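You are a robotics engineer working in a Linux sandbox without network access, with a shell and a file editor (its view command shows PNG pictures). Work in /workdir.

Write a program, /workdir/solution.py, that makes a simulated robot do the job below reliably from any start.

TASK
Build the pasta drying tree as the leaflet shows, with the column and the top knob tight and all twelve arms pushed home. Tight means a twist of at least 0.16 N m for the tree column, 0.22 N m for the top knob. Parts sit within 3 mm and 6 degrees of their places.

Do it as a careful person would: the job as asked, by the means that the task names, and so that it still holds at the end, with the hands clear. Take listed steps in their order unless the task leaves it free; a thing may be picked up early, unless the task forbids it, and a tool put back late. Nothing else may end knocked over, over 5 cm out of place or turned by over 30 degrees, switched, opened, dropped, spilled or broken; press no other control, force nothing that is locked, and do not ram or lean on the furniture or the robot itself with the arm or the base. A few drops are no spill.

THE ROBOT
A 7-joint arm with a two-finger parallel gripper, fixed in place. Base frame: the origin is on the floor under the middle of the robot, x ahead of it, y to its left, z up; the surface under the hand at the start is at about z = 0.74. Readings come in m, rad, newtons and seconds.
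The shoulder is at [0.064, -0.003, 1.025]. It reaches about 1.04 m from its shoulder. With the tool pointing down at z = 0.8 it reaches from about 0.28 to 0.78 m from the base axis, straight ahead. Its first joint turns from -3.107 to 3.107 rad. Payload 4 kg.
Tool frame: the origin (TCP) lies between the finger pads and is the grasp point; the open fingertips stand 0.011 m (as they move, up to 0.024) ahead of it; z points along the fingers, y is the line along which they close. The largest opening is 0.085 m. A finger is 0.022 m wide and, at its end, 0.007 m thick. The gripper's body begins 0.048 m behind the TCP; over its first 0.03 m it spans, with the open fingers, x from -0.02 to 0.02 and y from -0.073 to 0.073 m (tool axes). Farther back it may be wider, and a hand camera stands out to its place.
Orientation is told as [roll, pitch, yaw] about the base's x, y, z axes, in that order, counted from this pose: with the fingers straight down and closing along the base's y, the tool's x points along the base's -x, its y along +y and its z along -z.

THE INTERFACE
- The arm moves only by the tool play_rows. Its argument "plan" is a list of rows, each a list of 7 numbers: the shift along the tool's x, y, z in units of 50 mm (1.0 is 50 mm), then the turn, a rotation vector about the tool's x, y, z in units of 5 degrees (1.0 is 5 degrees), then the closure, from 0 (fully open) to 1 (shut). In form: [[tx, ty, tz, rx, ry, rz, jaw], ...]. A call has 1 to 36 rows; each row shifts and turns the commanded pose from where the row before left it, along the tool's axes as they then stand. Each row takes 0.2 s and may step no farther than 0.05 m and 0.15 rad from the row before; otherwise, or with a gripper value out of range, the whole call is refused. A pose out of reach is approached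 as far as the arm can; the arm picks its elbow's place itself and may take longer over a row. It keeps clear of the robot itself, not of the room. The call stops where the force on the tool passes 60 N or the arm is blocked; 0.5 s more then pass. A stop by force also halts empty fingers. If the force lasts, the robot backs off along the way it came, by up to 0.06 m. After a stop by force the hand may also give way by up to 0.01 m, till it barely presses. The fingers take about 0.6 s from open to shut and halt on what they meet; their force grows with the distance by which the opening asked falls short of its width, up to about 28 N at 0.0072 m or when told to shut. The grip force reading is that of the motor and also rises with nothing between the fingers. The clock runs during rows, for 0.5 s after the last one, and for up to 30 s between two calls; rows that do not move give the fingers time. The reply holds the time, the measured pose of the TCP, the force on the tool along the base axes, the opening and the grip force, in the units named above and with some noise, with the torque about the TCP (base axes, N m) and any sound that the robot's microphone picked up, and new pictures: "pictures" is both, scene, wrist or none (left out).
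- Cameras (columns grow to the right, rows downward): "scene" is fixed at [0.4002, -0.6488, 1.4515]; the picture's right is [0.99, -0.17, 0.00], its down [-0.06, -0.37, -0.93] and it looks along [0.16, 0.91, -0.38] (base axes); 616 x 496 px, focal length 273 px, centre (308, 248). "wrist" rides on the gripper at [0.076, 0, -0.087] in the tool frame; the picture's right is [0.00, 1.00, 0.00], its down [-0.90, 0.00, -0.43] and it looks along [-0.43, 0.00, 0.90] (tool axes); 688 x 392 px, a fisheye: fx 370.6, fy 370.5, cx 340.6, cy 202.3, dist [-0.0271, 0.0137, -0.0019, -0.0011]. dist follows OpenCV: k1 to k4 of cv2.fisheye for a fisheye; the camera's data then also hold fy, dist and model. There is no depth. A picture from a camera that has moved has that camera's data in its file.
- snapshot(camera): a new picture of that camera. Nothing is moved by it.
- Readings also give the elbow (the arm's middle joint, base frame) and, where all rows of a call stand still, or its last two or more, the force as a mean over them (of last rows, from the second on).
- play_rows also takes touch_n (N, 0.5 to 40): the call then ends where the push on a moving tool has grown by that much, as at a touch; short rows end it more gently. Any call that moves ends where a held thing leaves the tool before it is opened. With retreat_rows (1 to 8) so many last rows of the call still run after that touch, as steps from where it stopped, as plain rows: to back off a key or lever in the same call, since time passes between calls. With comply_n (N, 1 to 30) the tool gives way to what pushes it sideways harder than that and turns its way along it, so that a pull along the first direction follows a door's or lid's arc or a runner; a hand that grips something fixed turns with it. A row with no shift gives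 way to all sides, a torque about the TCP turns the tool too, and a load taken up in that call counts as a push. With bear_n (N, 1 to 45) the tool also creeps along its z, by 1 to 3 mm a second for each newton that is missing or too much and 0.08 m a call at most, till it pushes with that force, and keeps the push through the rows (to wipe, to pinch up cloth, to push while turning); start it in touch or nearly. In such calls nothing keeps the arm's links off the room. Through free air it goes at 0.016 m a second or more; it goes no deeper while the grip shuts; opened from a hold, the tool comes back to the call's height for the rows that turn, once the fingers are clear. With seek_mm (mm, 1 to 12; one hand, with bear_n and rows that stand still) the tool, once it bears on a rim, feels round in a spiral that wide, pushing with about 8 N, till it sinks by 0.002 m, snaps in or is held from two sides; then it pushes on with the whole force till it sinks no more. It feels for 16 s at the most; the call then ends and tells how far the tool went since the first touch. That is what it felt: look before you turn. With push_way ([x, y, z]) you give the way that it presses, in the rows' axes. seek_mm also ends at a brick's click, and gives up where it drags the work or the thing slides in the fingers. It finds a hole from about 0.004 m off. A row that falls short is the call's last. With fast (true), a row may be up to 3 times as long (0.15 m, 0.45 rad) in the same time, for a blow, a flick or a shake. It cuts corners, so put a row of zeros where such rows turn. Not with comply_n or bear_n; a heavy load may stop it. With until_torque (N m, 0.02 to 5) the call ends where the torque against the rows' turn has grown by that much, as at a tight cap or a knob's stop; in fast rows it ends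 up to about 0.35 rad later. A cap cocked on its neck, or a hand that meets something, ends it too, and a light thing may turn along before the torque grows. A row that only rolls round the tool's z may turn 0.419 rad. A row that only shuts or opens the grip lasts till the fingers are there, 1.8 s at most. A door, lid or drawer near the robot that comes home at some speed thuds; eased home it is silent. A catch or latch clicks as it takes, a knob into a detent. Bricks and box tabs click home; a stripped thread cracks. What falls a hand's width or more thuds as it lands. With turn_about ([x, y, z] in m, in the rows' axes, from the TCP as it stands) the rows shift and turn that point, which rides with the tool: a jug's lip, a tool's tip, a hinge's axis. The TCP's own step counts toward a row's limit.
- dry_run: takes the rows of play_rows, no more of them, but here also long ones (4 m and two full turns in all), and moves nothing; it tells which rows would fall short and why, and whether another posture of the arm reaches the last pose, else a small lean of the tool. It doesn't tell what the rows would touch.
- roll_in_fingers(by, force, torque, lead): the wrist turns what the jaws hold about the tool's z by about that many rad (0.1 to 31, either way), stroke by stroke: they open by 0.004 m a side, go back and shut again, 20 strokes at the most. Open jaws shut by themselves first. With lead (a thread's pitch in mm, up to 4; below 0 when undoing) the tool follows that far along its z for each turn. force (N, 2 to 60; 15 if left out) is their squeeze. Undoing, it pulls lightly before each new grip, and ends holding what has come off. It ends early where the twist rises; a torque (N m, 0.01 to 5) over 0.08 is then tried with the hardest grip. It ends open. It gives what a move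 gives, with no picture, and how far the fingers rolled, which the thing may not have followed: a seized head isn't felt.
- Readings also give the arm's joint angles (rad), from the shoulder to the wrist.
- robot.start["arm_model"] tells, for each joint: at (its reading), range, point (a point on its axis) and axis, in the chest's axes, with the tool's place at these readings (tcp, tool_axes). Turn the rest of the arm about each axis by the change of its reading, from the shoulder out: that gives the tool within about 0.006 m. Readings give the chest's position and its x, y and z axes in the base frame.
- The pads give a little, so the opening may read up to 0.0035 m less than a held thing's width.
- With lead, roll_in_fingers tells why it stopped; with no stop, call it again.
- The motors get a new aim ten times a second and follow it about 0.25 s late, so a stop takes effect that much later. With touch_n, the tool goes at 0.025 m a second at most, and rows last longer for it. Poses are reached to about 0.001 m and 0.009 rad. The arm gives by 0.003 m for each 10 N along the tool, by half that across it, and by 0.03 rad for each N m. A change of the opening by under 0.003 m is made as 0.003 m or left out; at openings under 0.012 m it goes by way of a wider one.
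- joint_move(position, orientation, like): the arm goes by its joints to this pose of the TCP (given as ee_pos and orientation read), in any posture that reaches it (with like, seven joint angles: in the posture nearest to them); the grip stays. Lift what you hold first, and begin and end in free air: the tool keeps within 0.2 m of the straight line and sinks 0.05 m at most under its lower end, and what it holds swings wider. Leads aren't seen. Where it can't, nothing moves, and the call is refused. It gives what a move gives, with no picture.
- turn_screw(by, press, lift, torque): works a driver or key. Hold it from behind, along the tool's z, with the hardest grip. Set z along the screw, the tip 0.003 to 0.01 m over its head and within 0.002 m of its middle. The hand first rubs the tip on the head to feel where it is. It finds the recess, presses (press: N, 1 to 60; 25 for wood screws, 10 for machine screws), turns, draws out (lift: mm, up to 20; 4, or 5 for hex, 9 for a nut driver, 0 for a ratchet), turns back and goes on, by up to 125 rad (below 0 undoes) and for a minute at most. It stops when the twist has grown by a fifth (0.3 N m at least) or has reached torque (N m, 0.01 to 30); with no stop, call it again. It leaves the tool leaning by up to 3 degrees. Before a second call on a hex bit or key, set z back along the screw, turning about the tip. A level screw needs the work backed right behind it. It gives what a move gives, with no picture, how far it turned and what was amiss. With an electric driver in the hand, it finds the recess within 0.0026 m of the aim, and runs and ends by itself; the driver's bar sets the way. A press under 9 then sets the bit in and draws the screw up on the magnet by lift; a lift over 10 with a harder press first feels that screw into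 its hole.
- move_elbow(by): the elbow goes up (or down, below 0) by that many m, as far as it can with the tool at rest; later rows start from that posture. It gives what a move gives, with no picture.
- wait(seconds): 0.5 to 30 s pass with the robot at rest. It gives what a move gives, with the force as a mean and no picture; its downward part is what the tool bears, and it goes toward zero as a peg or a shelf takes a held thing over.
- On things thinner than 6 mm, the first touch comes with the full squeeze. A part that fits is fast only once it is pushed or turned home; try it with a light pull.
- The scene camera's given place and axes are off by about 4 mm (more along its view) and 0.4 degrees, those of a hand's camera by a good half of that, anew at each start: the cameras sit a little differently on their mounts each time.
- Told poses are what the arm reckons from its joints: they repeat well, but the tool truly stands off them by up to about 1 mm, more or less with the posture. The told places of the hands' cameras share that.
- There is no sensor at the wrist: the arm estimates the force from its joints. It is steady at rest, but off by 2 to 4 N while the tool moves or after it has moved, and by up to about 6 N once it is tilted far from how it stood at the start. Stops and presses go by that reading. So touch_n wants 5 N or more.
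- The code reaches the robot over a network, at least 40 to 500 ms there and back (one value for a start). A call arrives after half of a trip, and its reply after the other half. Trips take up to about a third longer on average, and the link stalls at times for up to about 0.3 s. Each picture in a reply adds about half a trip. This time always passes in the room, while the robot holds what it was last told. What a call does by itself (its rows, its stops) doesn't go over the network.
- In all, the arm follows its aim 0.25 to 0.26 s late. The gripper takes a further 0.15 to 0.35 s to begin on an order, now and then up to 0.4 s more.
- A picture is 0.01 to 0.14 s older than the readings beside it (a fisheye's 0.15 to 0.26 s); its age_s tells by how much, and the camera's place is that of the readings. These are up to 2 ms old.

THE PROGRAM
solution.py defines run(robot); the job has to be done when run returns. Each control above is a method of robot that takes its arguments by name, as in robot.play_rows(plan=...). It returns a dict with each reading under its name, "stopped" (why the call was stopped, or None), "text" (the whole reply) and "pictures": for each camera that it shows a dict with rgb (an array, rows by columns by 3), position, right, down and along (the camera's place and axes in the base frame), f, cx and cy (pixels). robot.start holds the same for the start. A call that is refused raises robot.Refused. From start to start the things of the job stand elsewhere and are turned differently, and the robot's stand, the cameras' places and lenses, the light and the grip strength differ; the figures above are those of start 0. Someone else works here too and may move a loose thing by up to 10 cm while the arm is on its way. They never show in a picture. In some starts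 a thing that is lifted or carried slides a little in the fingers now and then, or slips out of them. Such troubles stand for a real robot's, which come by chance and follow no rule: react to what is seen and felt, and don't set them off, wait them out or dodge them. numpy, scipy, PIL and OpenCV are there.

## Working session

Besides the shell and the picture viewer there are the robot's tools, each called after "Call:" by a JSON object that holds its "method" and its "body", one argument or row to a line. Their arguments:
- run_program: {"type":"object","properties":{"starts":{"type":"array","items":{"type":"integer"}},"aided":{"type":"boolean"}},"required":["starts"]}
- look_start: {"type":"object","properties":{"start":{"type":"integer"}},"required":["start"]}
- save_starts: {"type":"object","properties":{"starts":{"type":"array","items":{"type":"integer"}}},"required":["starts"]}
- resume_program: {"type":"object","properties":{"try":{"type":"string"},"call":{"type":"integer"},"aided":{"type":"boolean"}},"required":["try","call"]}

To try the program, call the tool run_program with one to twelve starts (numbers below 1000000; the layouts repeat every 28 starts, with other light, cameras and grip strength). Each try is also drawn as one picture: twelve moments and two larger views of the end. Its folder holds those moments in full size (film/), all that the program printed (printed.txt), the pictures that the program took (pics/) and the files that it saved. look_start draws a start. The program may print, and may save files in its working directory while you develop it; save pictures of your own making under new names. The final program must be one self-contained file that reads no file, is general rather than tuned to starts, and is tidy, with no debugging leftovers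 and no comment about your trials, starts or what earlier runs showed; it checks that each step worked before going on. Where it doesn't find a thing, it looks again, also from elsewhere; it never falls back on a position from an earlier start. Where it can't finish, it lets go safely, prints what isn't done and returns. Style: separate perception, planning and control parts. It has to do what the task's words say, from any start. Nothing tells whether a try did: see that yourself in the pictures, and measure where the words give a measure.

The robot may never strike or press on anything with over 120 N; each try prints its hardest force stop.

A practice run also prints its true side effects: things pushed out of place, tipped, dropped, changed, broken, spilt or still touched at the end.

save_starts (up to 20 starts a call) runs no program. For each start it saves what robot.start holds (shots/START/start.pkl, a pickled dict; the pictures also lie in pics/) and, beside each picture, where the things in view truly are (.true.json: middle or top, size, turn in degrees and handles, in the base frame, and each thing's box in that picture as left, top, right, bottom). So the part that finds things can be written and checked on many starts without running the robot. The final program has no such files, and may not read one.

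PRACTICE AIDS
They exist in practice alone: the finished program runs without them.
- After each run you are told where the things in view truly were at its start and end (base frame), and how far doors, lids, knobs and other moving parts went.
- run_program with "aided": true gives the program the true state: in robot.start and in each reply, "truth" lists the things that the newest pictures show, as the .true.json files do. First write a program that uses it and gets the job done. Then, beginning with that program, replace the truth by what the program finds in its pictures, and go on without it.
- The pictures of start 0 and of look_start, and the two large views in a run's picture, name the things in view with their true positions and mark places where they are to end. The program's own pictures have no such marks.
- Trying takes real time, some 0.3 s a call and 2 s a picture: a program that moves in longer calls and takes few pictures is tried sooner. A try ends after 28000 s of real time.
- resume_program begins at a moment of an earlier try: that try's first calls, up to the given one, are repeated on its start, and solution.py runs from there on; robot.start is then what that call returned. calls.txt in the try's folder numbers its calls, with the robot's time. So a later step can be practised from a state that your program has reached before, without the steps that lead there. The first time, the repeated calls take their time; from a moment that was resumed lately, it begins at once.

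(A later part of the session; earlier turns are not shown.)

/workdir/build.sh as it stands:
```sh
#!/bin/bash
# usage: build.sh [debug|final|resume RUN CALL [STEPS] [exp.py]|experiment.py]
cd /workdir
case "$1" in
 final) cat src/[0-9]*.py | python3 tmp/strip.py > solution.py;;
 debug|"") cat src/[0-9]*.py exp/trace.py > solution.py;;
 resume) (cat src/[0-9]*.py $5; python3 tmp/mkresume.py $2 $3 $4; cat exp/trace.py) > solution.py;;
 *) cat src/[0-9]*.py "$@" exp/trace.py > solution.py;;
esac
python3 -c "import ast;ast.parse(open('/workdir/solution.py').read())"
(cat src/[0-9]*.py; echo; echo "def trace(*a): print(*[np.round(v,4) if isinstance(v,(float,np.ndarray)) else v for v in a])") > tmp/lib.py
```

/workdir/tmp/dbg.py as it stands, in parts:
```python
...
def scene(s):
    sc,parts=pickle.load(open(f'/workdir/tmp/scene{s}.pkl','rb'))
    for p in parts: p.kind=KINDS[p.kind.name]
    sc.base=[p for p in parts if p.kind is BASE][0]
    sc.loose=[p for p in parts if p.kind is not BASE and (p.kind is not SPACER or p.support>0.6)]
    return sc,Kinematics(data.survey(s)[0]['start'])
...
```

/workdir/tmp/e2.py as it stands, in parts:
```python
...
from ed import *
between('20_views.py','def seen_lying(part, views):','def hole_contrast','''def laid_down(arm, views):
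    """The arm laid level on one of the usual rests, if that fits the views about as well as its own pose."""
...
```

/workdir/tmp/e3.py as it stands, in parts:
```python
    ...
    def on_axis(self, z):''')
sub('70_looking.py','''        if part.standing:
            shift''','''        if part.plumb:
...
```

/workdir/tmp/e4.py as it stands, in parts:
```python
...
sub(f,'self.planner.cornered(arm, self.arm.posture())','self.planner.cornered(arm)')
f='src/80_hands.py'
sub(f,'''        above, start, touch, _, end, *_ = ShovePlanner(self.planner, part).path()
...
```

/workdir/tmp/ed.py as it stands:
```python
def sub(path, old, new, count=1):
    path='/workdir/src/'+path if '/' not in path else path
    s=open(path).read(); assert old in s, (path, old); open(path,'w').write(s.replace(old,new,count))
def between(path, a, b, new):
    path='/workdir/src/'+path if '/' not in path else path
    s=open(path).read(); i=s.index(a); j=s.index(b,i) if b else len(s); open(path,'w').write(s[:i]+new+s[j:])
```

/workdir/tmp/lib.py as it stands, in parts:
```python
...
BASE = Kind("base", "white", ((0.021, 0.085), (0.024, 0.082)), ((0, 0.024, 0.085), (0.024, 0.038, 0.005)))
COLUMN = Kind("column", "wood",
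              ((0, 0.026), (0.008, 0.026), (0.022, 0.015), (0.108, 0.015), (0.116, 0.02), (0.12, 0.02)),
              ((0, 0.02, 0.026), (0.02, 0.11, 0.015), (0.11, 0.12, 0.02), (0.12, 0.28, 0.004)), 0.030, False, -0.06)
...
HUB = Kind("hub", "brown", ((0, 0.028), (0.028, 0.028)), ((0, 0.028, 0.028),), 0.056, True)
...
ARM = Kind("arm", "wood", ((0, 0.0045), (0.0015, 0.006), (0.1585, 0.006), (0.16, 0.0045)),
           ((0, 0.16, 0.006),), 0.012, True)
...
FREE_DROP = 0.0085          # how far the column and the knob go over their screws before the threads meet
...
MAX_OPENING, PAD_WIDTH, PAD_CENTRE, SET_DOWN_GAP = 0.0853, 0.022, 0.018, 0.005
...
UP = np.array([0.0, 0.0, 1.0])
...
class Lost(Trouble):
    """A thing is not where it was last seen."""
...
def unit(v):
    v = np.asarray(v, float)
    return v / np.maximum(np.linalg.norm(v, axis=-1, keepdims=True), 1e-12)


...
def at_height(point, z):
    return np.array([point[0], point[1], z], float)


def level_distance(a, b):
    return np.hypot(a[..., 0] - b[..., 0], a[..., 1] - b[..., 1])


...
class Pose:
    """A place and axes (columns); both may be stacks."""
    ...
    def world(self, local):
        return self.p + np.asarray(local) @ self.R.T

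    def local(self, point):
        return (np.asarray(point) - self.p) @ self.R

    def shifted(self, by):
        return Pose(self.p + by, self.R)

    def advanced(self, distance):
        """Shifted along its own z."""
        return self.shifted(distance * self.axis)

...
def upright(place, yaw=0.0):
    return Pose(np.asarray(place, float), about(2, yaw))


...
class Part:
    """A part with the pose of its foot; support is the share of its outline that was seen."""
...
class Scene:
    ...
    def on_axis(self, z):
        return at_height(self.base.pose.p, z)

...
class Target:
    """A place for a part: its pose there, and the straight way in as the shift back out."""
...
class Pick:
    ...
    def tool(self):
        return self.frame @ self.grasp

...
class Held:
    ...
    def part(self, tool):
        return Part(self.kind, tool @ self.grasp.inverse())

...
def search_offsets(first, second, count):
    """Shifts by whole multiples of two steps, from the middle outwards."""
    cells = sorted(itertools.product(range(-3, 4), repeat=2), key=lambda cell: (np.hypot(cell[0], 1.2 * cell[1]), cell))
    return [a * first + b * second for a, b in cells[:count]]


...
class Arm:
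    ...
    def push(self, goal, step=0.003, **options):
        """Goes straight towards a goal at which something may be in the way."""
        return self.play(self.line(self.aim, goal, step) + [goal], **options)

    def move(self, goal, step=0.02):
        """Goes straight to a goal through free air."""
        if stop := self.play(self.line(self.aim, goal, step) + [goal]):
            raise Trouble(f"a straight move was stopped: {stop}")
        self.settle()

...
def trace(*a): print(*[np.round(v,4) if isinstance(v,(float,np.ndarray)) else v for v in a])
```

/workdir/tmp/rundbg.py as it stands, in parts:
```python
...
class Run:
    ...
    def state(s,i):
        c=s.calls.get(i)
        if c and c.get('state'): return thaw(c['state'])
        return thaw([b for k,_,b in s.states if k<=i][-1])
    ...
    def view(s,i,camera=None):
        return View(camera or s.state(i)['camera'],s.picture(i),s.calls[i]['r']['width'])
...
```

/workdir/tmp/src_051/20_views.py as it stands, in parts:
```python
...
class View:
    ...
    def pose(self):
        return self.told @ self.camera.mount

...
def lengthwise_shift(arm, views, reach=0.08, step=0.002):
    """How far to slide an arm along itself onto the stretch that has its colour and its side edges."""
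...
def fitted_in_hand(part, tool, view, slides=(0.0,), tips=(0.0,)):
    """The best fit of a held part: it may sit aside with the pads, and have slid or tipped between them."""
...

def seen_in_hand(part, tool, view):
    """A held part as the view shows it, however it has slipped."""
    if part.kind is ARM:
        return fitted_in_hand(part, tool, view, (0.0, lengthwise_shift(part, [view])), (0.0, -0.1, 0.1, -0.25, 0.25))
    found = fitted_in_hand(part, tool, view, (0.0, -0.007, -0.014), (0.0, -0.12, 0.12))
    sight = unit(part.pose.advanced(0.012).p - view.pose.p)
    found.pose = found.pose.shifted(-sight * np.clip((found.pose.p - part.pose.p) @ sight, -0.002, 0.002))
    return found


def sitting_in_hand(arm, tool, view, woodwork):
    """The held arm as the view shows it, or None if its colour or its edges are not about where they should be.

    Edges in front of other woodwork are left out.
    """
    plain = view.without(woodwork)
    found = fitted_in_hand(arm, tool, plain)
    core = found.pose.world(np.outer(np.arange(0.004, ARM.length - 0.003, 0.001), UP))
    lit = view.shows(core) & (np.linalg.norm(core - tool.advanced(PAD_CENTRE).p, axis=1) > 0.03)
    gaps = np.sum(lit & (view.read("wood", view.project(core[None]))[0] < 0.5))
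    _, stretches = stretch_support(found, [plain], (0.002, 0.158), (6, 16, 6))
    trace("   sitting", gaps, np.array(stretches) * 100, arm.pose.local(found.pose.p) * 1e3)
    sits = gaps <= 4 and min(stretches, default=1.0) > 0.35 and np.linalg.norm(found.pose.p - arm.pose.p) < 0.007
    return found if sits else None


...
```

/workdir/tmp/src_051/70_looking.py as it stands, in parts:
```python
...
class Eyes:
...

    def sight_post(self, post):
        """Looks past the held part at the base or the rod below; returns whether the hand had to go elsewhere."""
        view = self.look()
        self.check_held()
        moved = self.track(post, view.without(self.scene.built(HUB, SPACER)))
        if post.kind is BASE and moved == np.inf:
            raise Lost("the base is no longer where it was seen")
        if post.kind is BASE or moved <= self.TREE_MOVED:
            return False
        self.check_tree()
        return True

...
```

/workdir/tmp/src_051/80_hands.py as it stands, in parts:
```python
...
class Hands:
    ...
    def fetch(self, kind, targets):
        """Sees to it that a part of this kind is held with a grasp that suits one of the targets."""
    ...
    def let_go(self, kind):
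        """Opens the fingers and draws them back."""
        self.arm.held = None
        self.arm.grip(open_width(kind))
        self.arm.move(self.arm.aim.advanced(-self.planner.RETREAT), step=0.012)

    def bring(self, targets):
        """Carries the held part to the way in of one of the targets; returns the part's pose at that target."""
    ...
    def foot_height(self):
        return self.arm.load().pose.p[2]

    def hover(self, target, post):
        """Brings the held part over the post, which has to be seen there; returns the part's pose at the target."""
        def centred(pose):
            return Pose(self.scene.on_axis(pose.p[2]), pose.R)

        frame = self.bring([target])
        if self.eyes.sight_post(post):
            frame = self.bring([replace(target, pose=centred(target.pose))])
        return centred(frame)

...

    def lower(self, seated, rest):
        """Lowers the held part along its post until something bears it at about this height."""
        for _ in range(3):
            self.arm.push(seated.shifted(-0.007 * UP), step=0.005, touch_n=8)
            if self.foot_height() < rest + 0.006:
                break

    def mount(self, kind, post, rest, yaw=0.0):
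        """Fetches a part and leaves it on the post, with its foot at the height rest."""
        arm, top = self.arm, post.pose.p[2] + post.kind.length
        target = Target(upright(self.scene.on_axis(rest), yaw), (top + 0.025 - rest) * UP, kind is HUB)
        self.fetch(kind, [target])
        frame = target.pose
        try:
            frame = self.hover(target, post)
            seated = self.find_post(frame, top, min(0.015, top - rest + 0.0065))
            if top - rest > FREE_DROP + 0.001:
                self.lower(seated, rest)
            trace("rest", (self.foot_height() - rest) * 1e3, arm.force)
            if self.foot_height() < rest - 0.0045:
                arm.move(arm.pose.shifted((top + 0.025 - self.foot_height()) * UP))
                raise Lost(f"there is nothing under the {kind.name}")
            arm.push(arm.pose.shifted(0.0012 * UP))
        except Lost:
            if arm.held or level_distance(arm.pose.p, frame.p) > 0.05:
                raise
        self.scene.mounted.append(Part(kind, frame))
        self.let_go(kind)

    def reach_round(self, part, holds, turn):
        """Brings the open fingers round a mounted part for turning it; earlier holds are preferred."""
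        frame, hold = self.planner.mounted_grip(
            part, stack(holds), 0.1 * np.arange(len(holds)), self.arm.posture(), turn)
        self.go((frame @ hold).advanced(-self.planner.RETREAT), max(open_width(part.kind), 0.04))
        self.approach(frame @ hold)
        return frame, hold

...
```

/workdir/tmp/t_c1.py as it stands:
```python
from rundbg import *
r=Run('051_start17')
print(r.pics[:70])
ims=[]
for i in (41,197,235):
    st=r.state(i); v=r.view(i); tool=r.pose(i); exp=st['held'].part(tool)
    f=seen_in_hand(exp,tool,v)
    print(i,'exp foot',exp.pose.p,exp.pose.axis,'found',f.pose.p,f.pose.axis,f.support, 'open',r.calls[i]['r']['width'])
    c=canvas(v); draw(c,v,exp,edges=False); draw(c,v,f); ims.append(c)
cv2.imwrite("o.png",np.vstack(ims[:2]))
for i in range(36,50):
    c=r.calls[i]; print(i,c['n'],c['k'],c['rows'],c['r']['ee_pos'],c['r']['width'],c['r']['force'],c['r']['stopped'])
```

```bash
cd /workdir && grep -n -E "peck|held (column)|TROUBLE" runs/051_start17/trace.txt | head -60; echo; grep -h "peck" runs/0{47,48,51}_start*/trace.txt | awk '{print $(NF-3), $(NF-4)}' | head -0; for r in runs/04[5-9]_* runs/051_start16; do grep -h "peck" $r/trace.txt 2>/dev/null| sed 's/.*peck//' ; done | head -120
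```

```text
9:[41 116s c43] held column 0.09 0.77 foot [19.6  1.2  8.3] tip 0.43 30.00
11:[43 119s c43] peck [0. 0. 0.] -0.87 [1.8 0.9 3.4]
12:[46 122s c43] peck [ 0.  -1.8  0. ] -0.69 [ 1.  -0.7  2. ]
13:[49 126s c43] peck [-0.   1.8  0. ] 4.63 [1.6 1.3 1.3]
14:[52 129s c43] peck [-1.8 -0.   0. ] 5.02 [0.4 0.  2.5]
15:[55 132s c43] peck [1.8 0.  0. ] 3.93 [-0.3  0.8  1.8]
16:[58 135s c43] peck [-1.8 -1.8 -0. ] 3.61 [ 1.6 -1.1  0.2]
17:[61 138s c43] peck [ 1.8 -1.8  0. ] 4.73 [-0.7  1.7  1.1]
18:[64 141s c43] peck [-1.8  1.8  0. ] 5.33 [1.7 0.4 0.7]
19:[67 144s c43] peck [1.8 1.8 0. ] 4.71 [ 2.   1.3 -0.3]
20:[70 147s c43] peck [ 0.  -3.6  0. ] 5.33 [ 1.6 -1.1  2.2]
21:[73 150s c43] peck [-0.   3.6  0. ] -3.08 [1.2 3.8 0.4]
22:[76 154s c43] peck [-1.8 -3.6 -0. ] 4.62 [ 1.8 -0.1 -0.6]
23:[79 157s c43] peck [ 1.8 -3.6  0. ] 5.32 [-0.6  0.9  1.1]
24:[82 160s c43] peck [-1.8  3.6  0. ] 5.83 [2.5 1.1 1.5]
25:[85 163s c43] peck [1.8 3.6 0. ] 5.62 [ 0.6 -0.5  1. ]
26:[88 166s c43] peck [-3.6 -0.   0. ] 5.63 [1.1 0.2 2.1]
27:[91 169s c43] peck [3.6 0.  0. ] 4.53 [-0.8 -0.9  1.7]
28:[94 172s c43] peck [-3.6 -1.8 -0. ] 5.67 [ 1.5 -0.7  3.1]
29:[97 176s c43] peck [ 3.6 -1.8  0. ] 5.62 [1.2 0.1 1.8]
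30:[100 179s c43] peck [-3.6  1.8  0. ] 4.24 [ 2.6 -0.8  0.7]
31:[103 182s c43] peck [3.6 1.8 0. ] 5.61 [1.9 0.9 1.4]
32:[106 185s c43] peck [ 0.  -5.4  0. ] 5.23 [ 1.3 -0.2  0.6]
33:[109 188s c43] peck [-0.   5.4  0. ] 5.32 [ 1.6 -0.9  1. ]
34:[112 191s c43] peck [-3.6 -3.6 -0. ] -3.67 [1.8 1.4 2.4]
35:[115 194s c43] peck [ 3.6 -3.6  0. ] 5.03 [1.  0.5 0.5]
36:[117 196s c43] TROUBLE the column does not go on its post
37:[140 229s c43] TROUBLE the base was not found
41:[169 285s c58] TROUBLE the column is no longer where it was seen
47:[197 349s c74] held column 0.01 0.12 foot [-4.8 -0.3 -1.4] tip 0.02 28.80
56:[205 361s c74] TROUBLE the column is not on the tree
61:[235 430s c92] held column 0.55 0.80 foot [-0.7  0.1 -1. ] tip 0.24 30.80
63:[237 433s c92] peck [ 0. -0.  0.] -7.39 [-0.6  0.6  1.2]
84:[276 680s c102] peck [0. 0. 0.] -15.21 [0.9 0.1 0.6]
97:[293 708s c102] peck [0. 0. 0.] -14.67 [0.6 0.8 2.6]
114:[316 768s c104] peck [0. 0. 0.] -14.71 [-1.1 -0.3  0.2]
126:[331 802s c105] peck [0. 0. 0.] -15.22 [ 1.2 -0.6  1.5]
138:[347 832s c106] peck [0. 0. 0.] -0.90 [ 1.5 -1.2 -1.1]
139:[350 836s c106] peck [ 1.2 -1.3  0. ] -15.41 [-0.2  1.5  2. ]
151:[365 868s c108] peck [0. 0. 0.] -15.16 [ 0.9 -1.3  1.1]
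181:[400 934s c112] peck [ 0. -0.  0.] -1.40 [-0.5 -1.4 -0.2]
182:[403 937s c112] peck [-1.3  1.3  0. ] -1.64 [ 1.7 -1.2  0.1]
183:[406 941s c112] peck [ 1.3 -1.3  0. ] -0.41 [-0.3 -0.1  0.4]
184:[409 944s c112] peck [1.3 1.3 0. ] -0.50 [0.9 0.  0.3]
185:[412 948s c112] peck [-1.3 -1.3  0. ] -0.32 [ 1.  -0.7  1.4]
186:[415 951s c112] peck [ 0.   2.5 -0. ] -1.21 [ 1.  -0.9  2. ]
187:[418 955s c112] peck [-2.5  0.   0. ] -8.61 [ 0.2 -1.2  0.2]
211:[459 1214s c116] TROUBLE the fingers closed to 0 mm and not on the arm

 [0. 0. 0.] -7.82 [ 1.8 -1.4 -1.8]
 [0. 0. 0.] -15.67 [ 4.5  1.8 -3.1]
 [0. 0. 0.] -1.94 [ 3.6 -0.3 -2.3]
 [ 1.3 -1.3  0. ] -0.91 [ 1.6 -0.7 -1.4]
 [-1.3  1.3  0. ] -15.90 [ 2.2  0.5 -1.1]
 [0. 0. 0.] -15.42 [-0.2  0.2 -0.7]
 [0. 0. 0.] -15.07 [ 1.6  1.2 -0.7]
 [0. 0. 0.] -15.42 [ 1.7 -0.9 -1.4]
 [0. 0. 0.] -14.49 [ 2.8  0.4 -1.6]
 [0. 0. 0.] -9.13 [1.4 0.2 1.2]
 [0. 0. 0.] -7.23 [-1.5  0.8  1.2]
 [-0.  0.  0.] -15.57 [0.1 1.1 2.2]
 [0. 0. 0.] -0.87 [-0.9 -0.7  2.7]
 [ 1.6 -0.9  0. ] -15.65 [-2.6 -0.5  2.5]
 [0. 0. 0.] -14.28 [ 0.4 -0.5 -0.7]
 [0. 0. 0.] 0.65 [-1.6 -0.8  2.4]
 [ 1.6 -0.9  0. ] 0.87 [-1.2  0.4  4.3]
 [-1.6  0.9  0. ] -15.33 [-0.7 -0.8  2. ]
 [0. 0. 0.] 0.78 [-1.7 -1.   4.2]
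 [ 1.6 -0.9  0. ] 0.76 [-1.6 -1.3  2.5]
 [-1.6  0.9  0. ] -0.56 [-1.4 -0.5  2.9]
 [-0.9 -1.6  0. ] 1.04 [-1.8  0.   2. ]
 [0.9 1.6 0. ] 0.76 [-1.9 -0.8  2.7]
 [ 0.7 -2.5 -0. ] 0.68 [-1.6  0.6  2.5]
 [2.5 0.7 0. ] 0.56 [-2.8 -0.5  1.4]
 [-2.5 -0.7  0. ] 0.78 [-1.8 -0.7  3. ]
 [-0.7  2.5  0. ] 0.76 [-1.5 -1.   1.6]
 [ 3.1 -1.8  0. ] 0.76 [-1.   0.8  1.4]
 [-3.1  1.8  0. ] -15.24 [-0.6 -0.9  1.9]
 [0. 0. 0.] 0.58 [-2.9  0.6  2.8]
 [ 1.6 -0.9  0. ] 0.28 [-1.9  0.4  2.8]
 [-1.6  0.9  0. ] 0.07 [-0.2 -0.4  3.6]
 [-0.9 -1.6  0. ] 0.45 [-0.7 -0.3  3.8]
 [0.9 1.6 0. ] 0.37 [-2.6  0.4  3.4]
 [ 0.7 -2.5 -0. ] 0.15 [-1.8 -0.9  3. ]
 [2.5 0.7 0. ] 0.35 [-1.4 -1.2  1.4]
 [-2.5 -0.7  0. ] 0.17 [-1.6  0.   2.8]
 [-0.7  2.5  0. ] 0.15 [-1.8 -1.3  2.2]
 [ 3.1 -1.8  0. ] 0.18 [-1.4 -0.7  2.8]
 [-3.1  1.8  0. ] -15.53 [-1.3 -1.2  2.3]
 [0. 0. 0.] -8.19 [-1.1  0.3  2.8]
 [0. 0. 0.] -6.67 [0.3 0.2 2.8]
 [0. 0. 0.] -15.10 [ 0.1 -1.   1.2]
 [0. 0. 0.] -14.76 [ 1.1  0.7 -0.4]
 [0. 0. 0.] -1.33 [ 0.4 -1.8  2.9]
 [ 1.4 -1.1  0. ] -15.03 [1.4 0.3 1.8]
 [0. 0. 0.] -15.45 [2.2 0.5 0.9]
 [0. 0. 0.] -14.69 [ 1.3 -1.4  1.7]
 [0. 0. 0.] -14.09 [3.  0.4 1.4]
 [ 0. -0.  0.] -1.90 [-1.  -1.6  1.6]
 [-1.3  1.3  0. ] -8.63 [-0.5 -1.6  2.4]
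 [0. 0. 0.] -7.38 [ 3.2 -3.   2.1]
 [ 0. -0.  0.] -14.50 [ 0.4 -0.8 -0.3]
 [ 0. -0.  0.] -15.14 [ 1.8 -0.9  0.4]
 [ 0. -0.  0.] -15.80 [0.9 2.1 1.2]
 [ 0. -0.  0.] -14.76 [-0.2  0.3  0.9]
 [ 0. -0.  0.] -15.08 [ 1.7 -0.4  1.1]
 [ 0. -0.  0.] -14.89 [ 0.9 -3.1  0.5]
 [0. 0. 0.] -8.47 [ 0.9 -1.7  2.1]
```

```bash
cd /workdir && ./build.sh && cd tmp && python3 t_c1.py | head -8; ls ../runs | tail -40 | tr '\n' ' '
```

```text
[4, 6, 8, 10, 12, 14, 16, 18, 20, 22, 24, 26, 28, 31, 33, 35, 41, 119, 121, 123, 125, 127, 130, 132, 135, 137, 140, 143, 145, 147, 149, 151, 153, 155, 157, 159, 161, 169, 171, 173, 175, 177, 179, 181, 183, 185, 187, 189, 191, 197, 201, 203, 205, 207, 209, 211, 213, 215, 217, 219, 221, 223, 225, 227, 229, 235, 241, 262, 264, 267]
41 exp foot [0.4567 0.069  0.8051] [-0.0119  0.0001  0.9999] found [0.4581 0.0757 0.7849] [-0.0119 -0.0075  0.9999] 0.7707478542450349 open 0.03
197 exp foot [0.4531 0.0538 0.8064] [-0.0215 -0.004   0.9998] found [0.4528 0.0559 0.8109] [-0.0216 -0.0036  0.9998] 0.12212541292875645 open 0.0288
235 exp foot [0.4497 0.0532 0.8024] [-0.0018 -0.0011  1.    ] found [0.4498 0.0527 0.8035] [-0.0028  0.0029  1.    ] 0.7973096838531364 open 0.0308
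36 play_rows {} 4 [0.5842, 0.2451, 0.8305] 0.0519 [0.3, 0.2, 3.3] None
37 play_rows {'touch_n': 9} 7 [0.5909, 0.2239, 0.8104] 0.0519 [1.1, -0.2, 1.5] None
38 play_rows {} 1 [0.5907, 0.224, 0.8109] 0.03 [1.8, -0.2, 2.0] None
39 play_rows {} 7 [0.5905, 0.2239, 0.8712] 0.03 [1.8, 1.2, 0.0] None
036_start0 037_start0 038_start10 038_start11 038_start12 038_start13 038_start7 038_start8 038_start9 039_start0 039_start1 039_start2 039_start3 039_start4 039_start5 039_start6 040_start0 041_start0 041_start1 041_start2 041_start3 042_start4 042_start5 043_start3 043_start5 044_start31 044_start33 045_start6 045_start8 046_start10 046_start8 047_start14 047_start15 048_start16 048_start17 049_start16 050_start16 051_start16 051_start17 052_start16 
```

```bash
cd /workdir && grep -n -v "peck" runs/047_start15/trace.txt | sed -n 1,135p | cut -c1-170
```

```text
1:[0 0s c0] STEP looking over the table
2:[17 29s c1] stock c0.95 h1.00 h1.00 h0.99 s0.95 s0.94 s0.93 k1.00 a0.99 a0.99 a0.98 a0.96 a0.94 a0.93 a0.83 a0.78 a0.76 a0.73 a0.72 a0.61
3:[28 72s c19] stock c0.94 h1.00 h0.99 h0.92 s0.95 s0.93 s0.91 k1.00 a0.99 a0.99 a0.99 a0.98 a0.96 a0.89 a0.82 a0.79 a0.78 a0.78 a0.72 a0.62
4:[28 72s c19] STEP setting the column on its stud
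5:[28 72s c19] pick column 1.54 lean 0.85 [ 8.8  0.  70.7]
6:[30 96s c38]    sighted column 0.91 [-0.2  0.8 -0.6]
7:[30 96s c38] refit column 0.94 [-0.0682 -0.1171  0.    ] [0.4935 0.4798 0.88  ]
8:[30 96s c38]    anew 1.55 52.00 lean 0.85 [ 8.8  0.  70.7]
9:[36 107s c39] held column 0.63 0.88 foot [-0.8  0.2 -1.7] tip 0.25 30.80
10:[36 107s c39]    sighted base 0.95 [0.2 0.1 0.2]
12:[38 110s c39] rest 1.27 [-1.5  0.8  1.2]
13:[42 116s c39]    sighted column 0.83 [0.3 0.1 0.1]
14:[42 116s c39]    sighted tree 0.83 [0.3 0.2 0.1]
15:[42 116s c39] STEP screwing the column tight
16:[46 184s c39] rolled 12.01 False [0.2537 0.3683 1.0363]
17:[48 233s c39] rolled 12.01 False [0.2535 0.3684 1.0345]
18:[49 285s c39]    ! roll_in_fingers stopped: the twist at the wrist rose to the torque asked for
19:[49 285s c39] rolled 4.75 True [0.2537 0.3689 1.0345]
20:[57 303s c40] tighten 0.13 stopped in row 4: the torque grew by the amount asked; the commanded pose is now the measured one [0.0, -0.45, 0.38] [-3.3 -1.1  0.7]
21:[61 308s c40] tighten 0.08 stopped in row 3: the torque grew by the amount asked; the commanded pose is now the measured one [-0.06, -0.3, 0.1] [-2.9  0.3 -0.1]
22:[67 319s c40]    sighted tree 0.90 [-0.3 -0.9  0.4]
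23:[67 319s c40]    sighted tree 0.83 [-0.2 -0.3  0.7]
24:[67 319s c40] tree [-0.1277 -0.2961  0.    ] [0.2541 0.3678 0.74  ]
25:[67 319s c40] STEP fitting the bottom hub
26:[67 319s c40] pick hub 1.00 lean 0.80 [ 7.9  0.  25.8]
27:[70 331s c46]    sighted hub 0.80 [ 0.   2.8 -0.6]
28:[70 331s c46] refit hub 0.92 [0.006  0.0056 0.    ] [0.1422 0.4922 0.754 ]
29:[70 331s c46]    anew 1.00 78.00 lean 0.80 [ 7.9  0.  25.8]
30:[70 331s c46]    yaw 15.17 0.44 15.17
31:[77 345s c47] held hub 0.12 0.85 foot [-0.8  0.2  2.2] tip 1.01 57.20
32:[77 345s c47]    sighted rod 0.86 [ 0.5 -0.2 -1.6]
34:[80 356s c47] rest -0.08 [-2.3  0.1  2.8]
35:[84 361s c47]    sighted hub 0.76 [-0.5  2.   0. ]
36:[84 361s c47]    sighted tree 0.89 [-0.2  2.5 -0.2]
37:[84 361s c47]    yaw -0.08 0.50 19.92
38:[84 361s c47] STEP fitting the bottom spacer
39:[84 361s c47] pick spacer 1.34 lean 0.80 [10.7  0.  28.5]
40:[86 369s c48]    sighted spacer 1.00 [ 0.2  1.4 -0.3]
41:[86 369s c48] refit spacer 0.95 [ 0.1589 -0.007   0.    ] [0.3849 0.2049 0.75  ]
42:[86 369s c48]    anew 1.34 50.00 lean 0.80 [10.7  0.  28.5]
43:[92 382s c49] held spacer 0.45 0.62 foot [-1.1  0.1  2. ] tip 0.21 27.50
44:[92 382s c49]    sighted rod 0.95 [ 0.4 -0.2 -1.4]
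47:[98 396s c49] rest -0.39 [-0.8 -0.1  3.2]
48:[102 401s c49]    sighted spacer 0.69 [ 0.1  1.6 -0.1]
49:[102 401s c49]    sighted tree 0.78 [-0.2  3.2 -0.5]
50:[102 401s c49] STEP fitting the middle hub
51:[102 401s c49] pick hub 1.16 lean 0.80 [ 7.9  0.  25.8]
52:[107 416s c49]    sighted hub 0.76 [ 0.1  1.1 -1. ]
53:[107 416s c49]    sighted hub 0.73 [-0.   0.9 -0.9]
54:[107 416s c49] refit hub 0.99 [-0.1073 -0.0425  0.    ] [0.0541 0.4004 0.754 ]
55:[107 416s c49]    anew 1.19 78.00 lean 0.80 [ 7.9  0.  25.8]
56:[107 416s c49]    yaw 4.60 0.23 79.60
57:[116 441s c50] held hub 0.72 1.00 foot [-0.5  0.1 -0.4] tip -0.00 56.40
58:[116 441s c50]    sighted rod 0.00 [0. 0. 0.]
59:[120 452s c50]    sighted tree 0.95 [-0.2 -0.3  0.1]
60:[120 452s c50]    sighted tree 0.94 [ 0.5 -0.1 -0.1]
61:[120 452s c50] tree [ 0.4823 -0.3329  0.    ] [0.2538 0.3679 0.74  ]
62:[120 452s c50]    yaw 0.67 0.38 20.59
64:[124 467s c50] rest 0.12 [ 0.1 -1.1  0.1]
65:[128 472s c50]    sighted hub 0.80 [ 0.   0.7 -1. ]
66:[128 472s c50]    sighted tree 0.78 [ 0.   0.9 -1.1]
67:[128 472s c50]    yaw -28.04 0.00 21.88
68:[128 472s c50] STEP fitting the middle spacer
69:[128 472s c50] pick spacer 1.51 lean 0.65 [ 9.   0.  29.7]
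70:[130 477s c51]    sighted spacer 1.00 [ 0.5  1.6 -0.4]
71:[130 477s c51] refit spacer 0.91 [0.4091 0.173  0.    ] [0.4469 0.3197 0.75  ]
72:[130 477s c51]    anew 1.52 50.00 lean 0.65 [ 9.   0.  29.7]
73:[136 490s c51] held spacer 0.17 0.58 foot [-0.8  0.1 -0.5] tip -0.08 27.30
74:[136 490s c51]    sighted rod 0.84 [0.6 1.7 2.9]
78:[145 505s c51] rest 1.07 [-2.3 -0.7  2.1]
79:[149 510s c51]    sighted spacer 0.71 [ 0.2 -1.5  0.9]
80:[149 510s c51]    sighted tree 0.86 [-0.3  0.3 -0.8]
81:[149 510s c51] STEP fitting the top hub
82:[149 510s c51] pick hub 1.52 lean 0.65 [ 6.7  0.  26.6]
83:[152 516s c52]    sighted hub 0.92 [-0.5  2.6 -1. ]
84:[152 516s c52] refit hub 1.00 [ 0.2398 -0.3616  0.    ] [-0.0283  0.5684  0.754 ]
85:[152 516s c52]    anew 1.52 78.00 lean 0.65 [ 6.7  0.  26.6]
86:[152 516s c52]    yaw 20.25 0.40 50.25
87:[159 531s c52] held hub 0.06 0.49 foot [-0.8  0.2 -0.5] tip -0.15 56.70
88:[159 531s c52]    sighted rod 0.84 [0.3 0.8 1.5]
100:[192 575s c52] rest 0.98 [-2.7 -1.3  2.4]
101:[196 581s c52]    sighted hub 0.61 [-0.  -1.4 -0.1]
102:[196 581s c52]    sighted tree 0.81 [-0.2 -0.6 -0.7]
103:[196 581s c52]    yaw 0.04 0.49 79.96
104:[196 581s c52] STEP fitting the top spacer
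105:[196 581s c52] pick spacer 1.52 lean 0.65 [ 9.   0.  29.7]
106:[198 588s c53]    sighted spacer 1.00 [ 0.9  1.3 -0.5]
107:[198 588s c53] refit spacer 0.93 [ 0.734  -0.2311  0.    ] [0.3272 0.1333 0.75  ]
108:[198 588s c53]    anew 1.52 50.00 lean 0.65 [ 9.   0.  29.7]
109:[204 602s c54] held spacer 0.37 0.59 foot [-0.6  0.  -0.4] tip -0.11 28.10
110:[204 602s c54]    sighted rod 0.67 [0.4 1.4 2.6]
122:[237 645s c54] rest 0.57 [-3.2 -0.2  2. ]
123:[241 650s c54]    sighted spacer 0.88 [-0.1 -0.9 -1.5]
124:[241 650s c54]    sighted tree 0.89 [-0.4 -0.7 -1.4]
125:[241 650s c54] STEP staggering the hubs
126:[245 657s c54]    sighted tree 0.71 [-0.2 -0.6 -0.7]
127:[245 657s c54]    sighted tree 0.86 [-2.8  0.2 -1. ]
128:[245 657s c54] tree [-2.6  1.   0. ] [0.255  0.3668 0.74  ]
129:[245 657s c54]    yaw -0.55 0.43 20.04
130:[245 657s c54]    yaw -1.94 0.47 47.98
131:[245 657s c54]    yaw -0.05 0.50 79.91
132:[245 657s c54] STEP setting the knob on the rod
133:[245 657s c54] pick knob 1.47 lean 0.25 [ 3.8  0.  32.8]
134:[247 663s c55]    sighted knob 0.95 [ 0.2  1.2 -0.9]
135:[247 663s c55] refit knob 1.00 [ 0.1845 -0.1409  0.    ] [0.4161 0.1007 0.7595]
136:[247 663s c55]    anew 1.47 56.00 lean 0.25 [ 3.8  0.  32.8]
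137:[253 676s c56] held knob 0.51 0.71 foot [-1.   0.5  0. ] tip -0.09 34.00
138:[253 676s c56]    sighted rod 0.00 [0. 0. 0.]
139:[257 684s c56]    sighted tree 0.94 [-0.4  0.9 -0.6]
140:[257 684s c56]    sighted tree 0.88 [-1.1  0.6 -0.2]
141:[257 684s c56] tree [-0.9602  0.1752  0.    ] [0.2541 0.367  0.74  ]
142:[257 684s c56]    yaw 0.24 0.35 20.28
143:[257 684s c56]    yaw 0.17 0.41 48.15
144:[257 684s c56]    yaw -0.93 0.35 78.97
146:[260 691s c57] rest 0.31 [-1.1  0.3  2.8]
147:[264 697s c57]    sighted knob 0.91 [ 0.6  1.7 -1.1]
148:[264 697s c57]    sighted tree 0.66 [ 0.3  0.9 -0.9]
149:[264 697s c57] STEP screwing the knob tight
150:[268 752s c57] rolled 12.01 False [0.2533 0.3684 1.0656]
151:[269 811s c57] rolled 12.01 False [0.2539 0.368  1.0631]
152:[270 875s c57] rolled 12.01 False [0.2537 0.3675 1.0612]
153:[271 892s c57]    ! roll_in_fingers stopped: the twist at the wrist rose to the torque asked for
154:[271 892s c57] rolled 1.52 True [0.2535 0.3676 1.061 ]
155:[278 904s c57] tighten 0.12 stopped in row 5: the torque grew by the amount asked; the commanded pose is now the measured one [0.03, -0.11, 0.21] [-0.1 -0.3  1.1]
156:[282 910s c57] tighten 0.17 stopped in row 5: the torque grew by the amount asked; the commanded pose is now the measured one [-0.04, -0.04, 0.12] [-0.1  1.2  1.1]
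157:[288 924s c57]    sighted tree 0.89 [-0.   0.8 -0.1]
158:[288 924s c57]    sighted tree 0.88 [ 0.1  1.6 -0.5]
159:[288 924s c57] tree [0.0803 0.0046 0.    ] [0.2543 0.3673 0.74  ]
160:[288 924s c57]    yaw -2.66 0.41 17.62
161:[288 924s c57]    yaw -1.61 0.40 46.54
162:[288 924s c57]    yaw -1.15 0.53 77.83
163:[288 924s c57] STEP making room at the arms
164:[288 924s c57] STEP fitting arm 1 of the bottom hub
165:[288 924s c57] pick arm 1.54 lean 1.37 [21.7  0.  84.9]
166:[293 937s c61] refit arm 0.99 [-1.0763 -0.5989  0.    ] [0.3328 0.612  0.746 ]
```

```bash
cd /workdir && cat > tmp/e1.py <<'EOF'
from ed import *
between('20_views.py', 'def seen_in_hand(', 'def sitting_in_hand(', '''def seen_in_hand(part, tool, view):
    """A held part as the view shows it, however it has slipped.

    Its distance from the camera is ill seen: it is taken as the one that keeps the part's axis between the pads.
    """
    if part.kind is ARM:
        return fitted_in_hand(part, tool, view, (0.0, lengthwise_shift(part, [view])), (0.0, -0.1, 0.1, -0.25, 0.25))
    slides = -np.arange(0, 0.043 if part.kind is COLUMN else 0.015, 0.007)
    found = fitted_in_hand(part, tool, view, slides, (0.0, -0.12, 0.12))
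    pads, axis = tool.advanced(PAD_CENTRE).p, part.pose.axis
    sight, slip = unit(found.pose.advanced(0.012).p - view.pose.p), found.pose.world(part.pose.local(pads)) - pads
    if slip @ axis < -0.006:
        aside = sight - (sight @ axis) * axis
        error = slip @ aside / (aside @ aside + 0.02)
    else:
        error = np.clip((found.pose.p - part.pose.p) @ sight, -0.002, 0.002)
    return replace(found, pose=found.pose.shifted(-error * sight))


''')
between('80_hands.py', '    def hover(', '    def lower(', '''    def hover(self, target, post, in_doubt):
        """Brings the held part over the post, which has to be seen there; returns the part's pose at the target."""
        def centred(pose):
            return Pose(self.scene.on_axis(pose.p[2]), pose.R)

        frame = self.bring([replace(target, pose=centred(target.pose))])
        if self.eyes.sight_post(replace(post, pose=centred(post.pose)), in_doubt):
            frame = self.bring([replace(target, pose=centred(target.pose))])
        return centred(frame)

    def find_post(self, frame, top, tries):
        """Lowers the held part until the post with this top is in its bore.

        Returns the tool's pose for the part at the frame, or None if the bore was not found.
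        """
        arm, inside = self.arm, top - frame.p[2]
        across = unit(at_height(arm.pose.R[:, 1], 0))
        for offset in search_offsets(0.0018 * np.cross(UP, across), 0.0018 * across, tries):
            seated = (frame @ arm.held.grasp).shifted(offset)
            above = seated.shifted((inside + 0.005) * UP)
            arm.move(above)
            arm.push(above.shifted(-min(0.02, inside + 0.0115) * UP), step=0.003, touch_n=6)
            trace("peck", offset * 1e3, (self.foot_height() - top) * 1e3, arm.force)
            if self.foot_height() < top - min(0.009, inside / 2):
                return seated
            if self.foot_height() > top + 0.003:
                break
            arm.move(above)
        arm.move(above.shifted(0.02 * UP))
        return None

''')
between('80_hands.py', '    def mount(', '    def reach_round(', '''    def mount(self, kind, post, rest, yaw=0.0):
        """Fetches a part and leaves it on the post, with its foot at the height rest."""
        arm, top = self.arm, post.pose.p[2] + post.kind.length
        clear = top + (0.045 if kind is COLUMN else 0.025)
        target = Target(upright(self.scene.on_axis(rest), yaw), (clear - rest) * UP, kind is HUB)
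        self.fetch(kind, [target])
        frame = target.pose
        try:
            for in_doubt, tries in ((False, 5), (True, 25)):
                frame = self.hover(target, post, in_doubt)
                if seated := self.find_post(frame, top, tries):
                    break
            else:
                raise Lost(f"the {kind.name} does not go on its post")
            if top - rest > FREE_DROP + 0.001:
                self.lower(seated, rest)
            trace("rest", (self.foot_height() - rest) * 1e3, arm.force)
            if self.foot_height() < rest - 0.0045:
                arm.move(arm.pose.shifted((clear - self.foot_height()) * UP))
                raise Lost(f"there is nothing under the {kind.name}")
            arm.push(arm.pose.shifted(0.0012 * UP))
        except Lost:
            if arm.held or level_distance(arm.pose.p, frame.p) > 0.05:
                raise
        self.scene.mounted.append(Part(kind, frame))
        self.let_go(kind)

''')
sub('70_looking.py','def sight_post(self, post):','def sight_post(self, post, in_doubt):')
sub('70_looking.py','''        if post.kind is BASE or moved <= self.TREE_MOVED:
            return False''','''        if post.kind is BASE or moved <= self.TREE_MOVED and not in_doubt:
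            return False''')
EOF
cd tmp && python3 e1.py && cd .. && ./build.sh && cat > tmp/t_c2.py <<'EOF'
from rundbg import *
import re,sys
for name in ('051_start17','051_start16','047_start14','047_start15','046_start10','046_start8','045_start6','045_start8'):
    r=Run(name)
    for l in open(r.dir+'/trace.txt'):
        m=re.match(r'\[(\d+) .*\] held (column|hub|spacer|knob)',l)
        if not m: continue
        i=int(m[1])
        try:
            st=r.state(i); v=r.view(i); tool=r.pose(i); exp=st['held'].part(tool)
        except Exception as e: print(name,i,'skip',e); continue
        f=seen_in_hand(exp,tool,v)
        print(name,i,m[2],'%.2f'%f.support,((f.pose.p-exp.pose.p)*1e3).round(1),'| tool',((f.pose.p-exp.pose.p)@tool.R*1e3).round(1),'|',l.split('held')[1].strip())
EOF
cd tmp && python3 t_c2.py
```

```text
051_start17 41 column 0.77 [  1.4   0.6 -24.1] | tool [18.5  1.2 15.5] | column 0.09 0.77 foot [19.6  1.2  8.3] tip 0.43 30.00
051_start17 197 column 0.12 [-0.3  2.   4.6] | tool [-4.8 -0.3 -1.5] | column 0.01 0.12 foot [-4.8 -0.3 -1.4] tip 0.02 28.80
051_start17 235 column 0.80 [ 0.  -0.5  1.1] | tool [-0.7  0.1 -1. ] | column 0.55 0.80 foot [-0.7  0.1 -1. ] tip 0.24 30.80
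051_start17 274 hub 0.90 [ 1.3 -1.5  0.7] | tool [-1.8  0.7  0.8] | hub 0.47 0.90 foot [-1.8  0.7  0.8] tip 0.91 56.80
051_start17 291 spacer 0.73 [ 1.2 -0.8  1.4] | tool [-1.9  0.6 -0.1] | spacer 0.31 0.73 foot [-2.   0.7 -0.1] tip 0.15 27.60
051_start17 309 hub 1.00 [ 0.9 -0.5 -0. ] | tool [-0.  1. -0.] | hub 0.73 1.00 foot [-0.  1. -0.] tip 0.02 56.00
051_start17 329 spacer 0.74 [ 0.9 -0.7  2.1] | tool [-1.8  0.9 -1.2] | spacer 0.25 0.74 foot [-1.8  0.8 -1.2] tip -0.25 27.20
051_start17 345 hub 0.44 [ 0.4 -0.   1. ] | tool [-0.9  0.3 -0.6] | hub 0.07 0.44 foot [-0.9  0.3 -0.6] tip -0.07 56.80
051_start17 363 spacer 0.69 [ 0.9 -0.3  1. ] | tool [-0.9  0.9 -0.6] | spacer 0.25 0.69 foot [-0.9  0.9 -0.6] tip 0.09 27.60
051_start17 393 knob 0.81 [ 0.2 -1.6 -0. ] | tool [-1.2  1.   0.3] | knob 0.45 0.81 foot [-1.2  1.   0.3] tip -0.12 32.80
051_start16 40 column 0.89 [-0.4  1.2  1.5] | tool [-0.5  0.9 -1.7] | column 0.59 0.89 foot [-0.5  0.8 -1.7] tip 0.28 30.90
051_start16 77 hub 0.54 [-0.1 -0.   0.3] | tool [-0.3  0.1 -0.2] | hub 0.53 0.54 foot [-0.3  0.1 -0.2] tip -0.20 56.10
051_start16 92 spacer 0.97 [-0.2 -0.2  0.6] | tool [-0.5  0.2 -0.3] | spacer 0.90 0.97 foot [-0.5  0.2 -0.3] tip -0.16 27.20
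051_start16 107 hub 0.55 [-0.5  0.3  1.7] | tool [-1.5  0.1 -1. ] | hub 0.15 0.55 foot [-1.5  0.1 -1. ] tip -0.16 57.10
051_start16 123 spacer 1.00 [-0.3 -0.1  0.6] | tool [-0.6  0.3 -0.4] | spacer 0.54 1.00 foot [-0.6  0.3 -0.4] tip 0.01 27.90
051_start16 138 hub 0.87 [-0.2 -0.1  0.3] | tool [-0.3  0.1 -0.2] | hub 0.68 0.87 foot [-0.3  0.1 -0.2] tip 0.29 56.80
051_start16 153 spacer 0.98 [-0.3 -0.   0.7] | tool [-0.6  0.1 -0.4] | spacer 0.51 0.98 foot [-0.6  0.1 -0.4] tip 0.12 26.90
051_start16 172 knob 0.80 [ 0.5 -0.  -0.2] | tool [0.2 0.4 0.2] | knob 0.81 0.80 foot [0.2 0.4 0.2] tip 0.00 34.00
047_start14 39 column 0.77 [-0.3  1.1  0.8] | tool [ 0.   0.6 -1.3] | column 0.57 0.77 foot [ 0.   0.6 -1.3] tip 0.27 30.50
047_start14 77 hub 0.52 [ 2.3  0.3 -1.3] | tool [-0.5  1.2  2.3] | hub 0.37 0.52 foot [-0.5  1.2  2.3] tip 0.40 55.70
047_start14 92 spacer 0.74 [0.8 0.8 0.1] | tool [-0.1  1.1 -0.1] | spacer 0.51 0.74 foot [-0.1  1.1 -0. ] tip 0.01 27.10
047_start14 117 hub 1.00 [0.5 1.4 0.2] | tool [0.8 1.  0.6] | hub 0.41 1.00 foot [0.8 1.1 0.6] tip -0.09 55.90
047_start14 138 spacer 0.84 [0.9 0.8 0.2] | tool [-0.2  1.2 -0.1] | spacer 0.57 0.84 foot [-0.2  1.3 -0.1] tip 0.03 27.60
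047_start14 155 hub 0.53 [ 0.1  1.  -0.2] | tool [0.2 1.  0.1] | hub 0.42 0.53 foot [0.2 1.  0.1] tip -0.15 57.10
047_start14 170 spacer 0.87 [0.6 0.6 0. ] | tool [-0.   0.9 -0. ] | spacer 0.58 0.87 foot [-0.   0.9 -0. ] tip 0.04 27.60
047_start14 194 knob 0.66 [ 1.3  0.1 -0.5] | tool [-0.7  1.   0.7] | knob 0.34 0.66 foot [-0.7  1.   0.7] tip -0.08 33.60
047_start15 36 column 0.88 [-0.5  0.5  1.8] | tool [-0.9  0.2 -1.7] | column 0.63 0.88 foot [-0.8  0.2 -1.7] tip 0.25 30.80
047_start15 77 hub 0.85 [ 2.1  0.3 -0.9] | tool [-0.8  0.2  2.2] | hub 0.12 0.85 foot [-0.8  0.2  2.2] tip 1.01 57.20
047_start15 92 spacer 0.62 [ 2.  -1.  -0.6] | tool [-1.1  0.1  2. ] | spacer 0.45 0.62 foot [-1.1  0.1  2. ] tip 0.21 27.50
047_start15 116 hub 1.00 [ 0.5 -0.3 -0.1] | tool [-0.5  0.1 -0.4] | hub 0.72 1.00 foot [-0.5  0.1 -0.4] tip -0.00 56.40
047_start15 136 spacer 0.58 [ 0.3 -0.   0.9] | tool [-0.8  0.1 -0.5] | spacer 0.17 0.58 foot [-0.8  0.1 -0.5] tip -0.08 27.30
047_start15 159 hub 0.49 [0.4 0.  0.9] | tool [-0.8  0.2 -0.5] | hub 0.06 0.49 foot [-0.8  0.2 -0.5] tip -0.15 56.70
047_start15 204 spacer 0.59 [ 0.2 -0.1  0.7] | tool [-0.6  0.  -0.4] | spacer 0.37 0.59 foot [-0.6  0.  -0.4] tip -0.11 28.10
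047_start15 253 knob 0.71 [ 0.9 -0.6  0.2] | tool [-1.   0.5  0. ] | knob 0.51 0.71 foot [-1.   0.5  0. ] tip -0.09 34.00
046_start10 448 spacer 1.00 [-0.   0.3 -0. ] | tool [-0.2  0.  -0.2] | spacer 0.89 1.00 foot [-0.2  0.  -0.2] tip -0.21 27.50
046_start8 363 spacer 0.82 [ 0.1 -1.2 -2.6] | tool [-1.  -0.1  2.7] | spacer 0.72 0.82 foot [-1.  -0.1  2.7] tip 0.46 27.20
046_start8 416 hub 1.00 [-0.2  0.4  0.1] | tool [0.4 0.1 0.3] | hub 0.63 1.00 foot [0.4 0.1 0.3] tip 0.71 56.00
```

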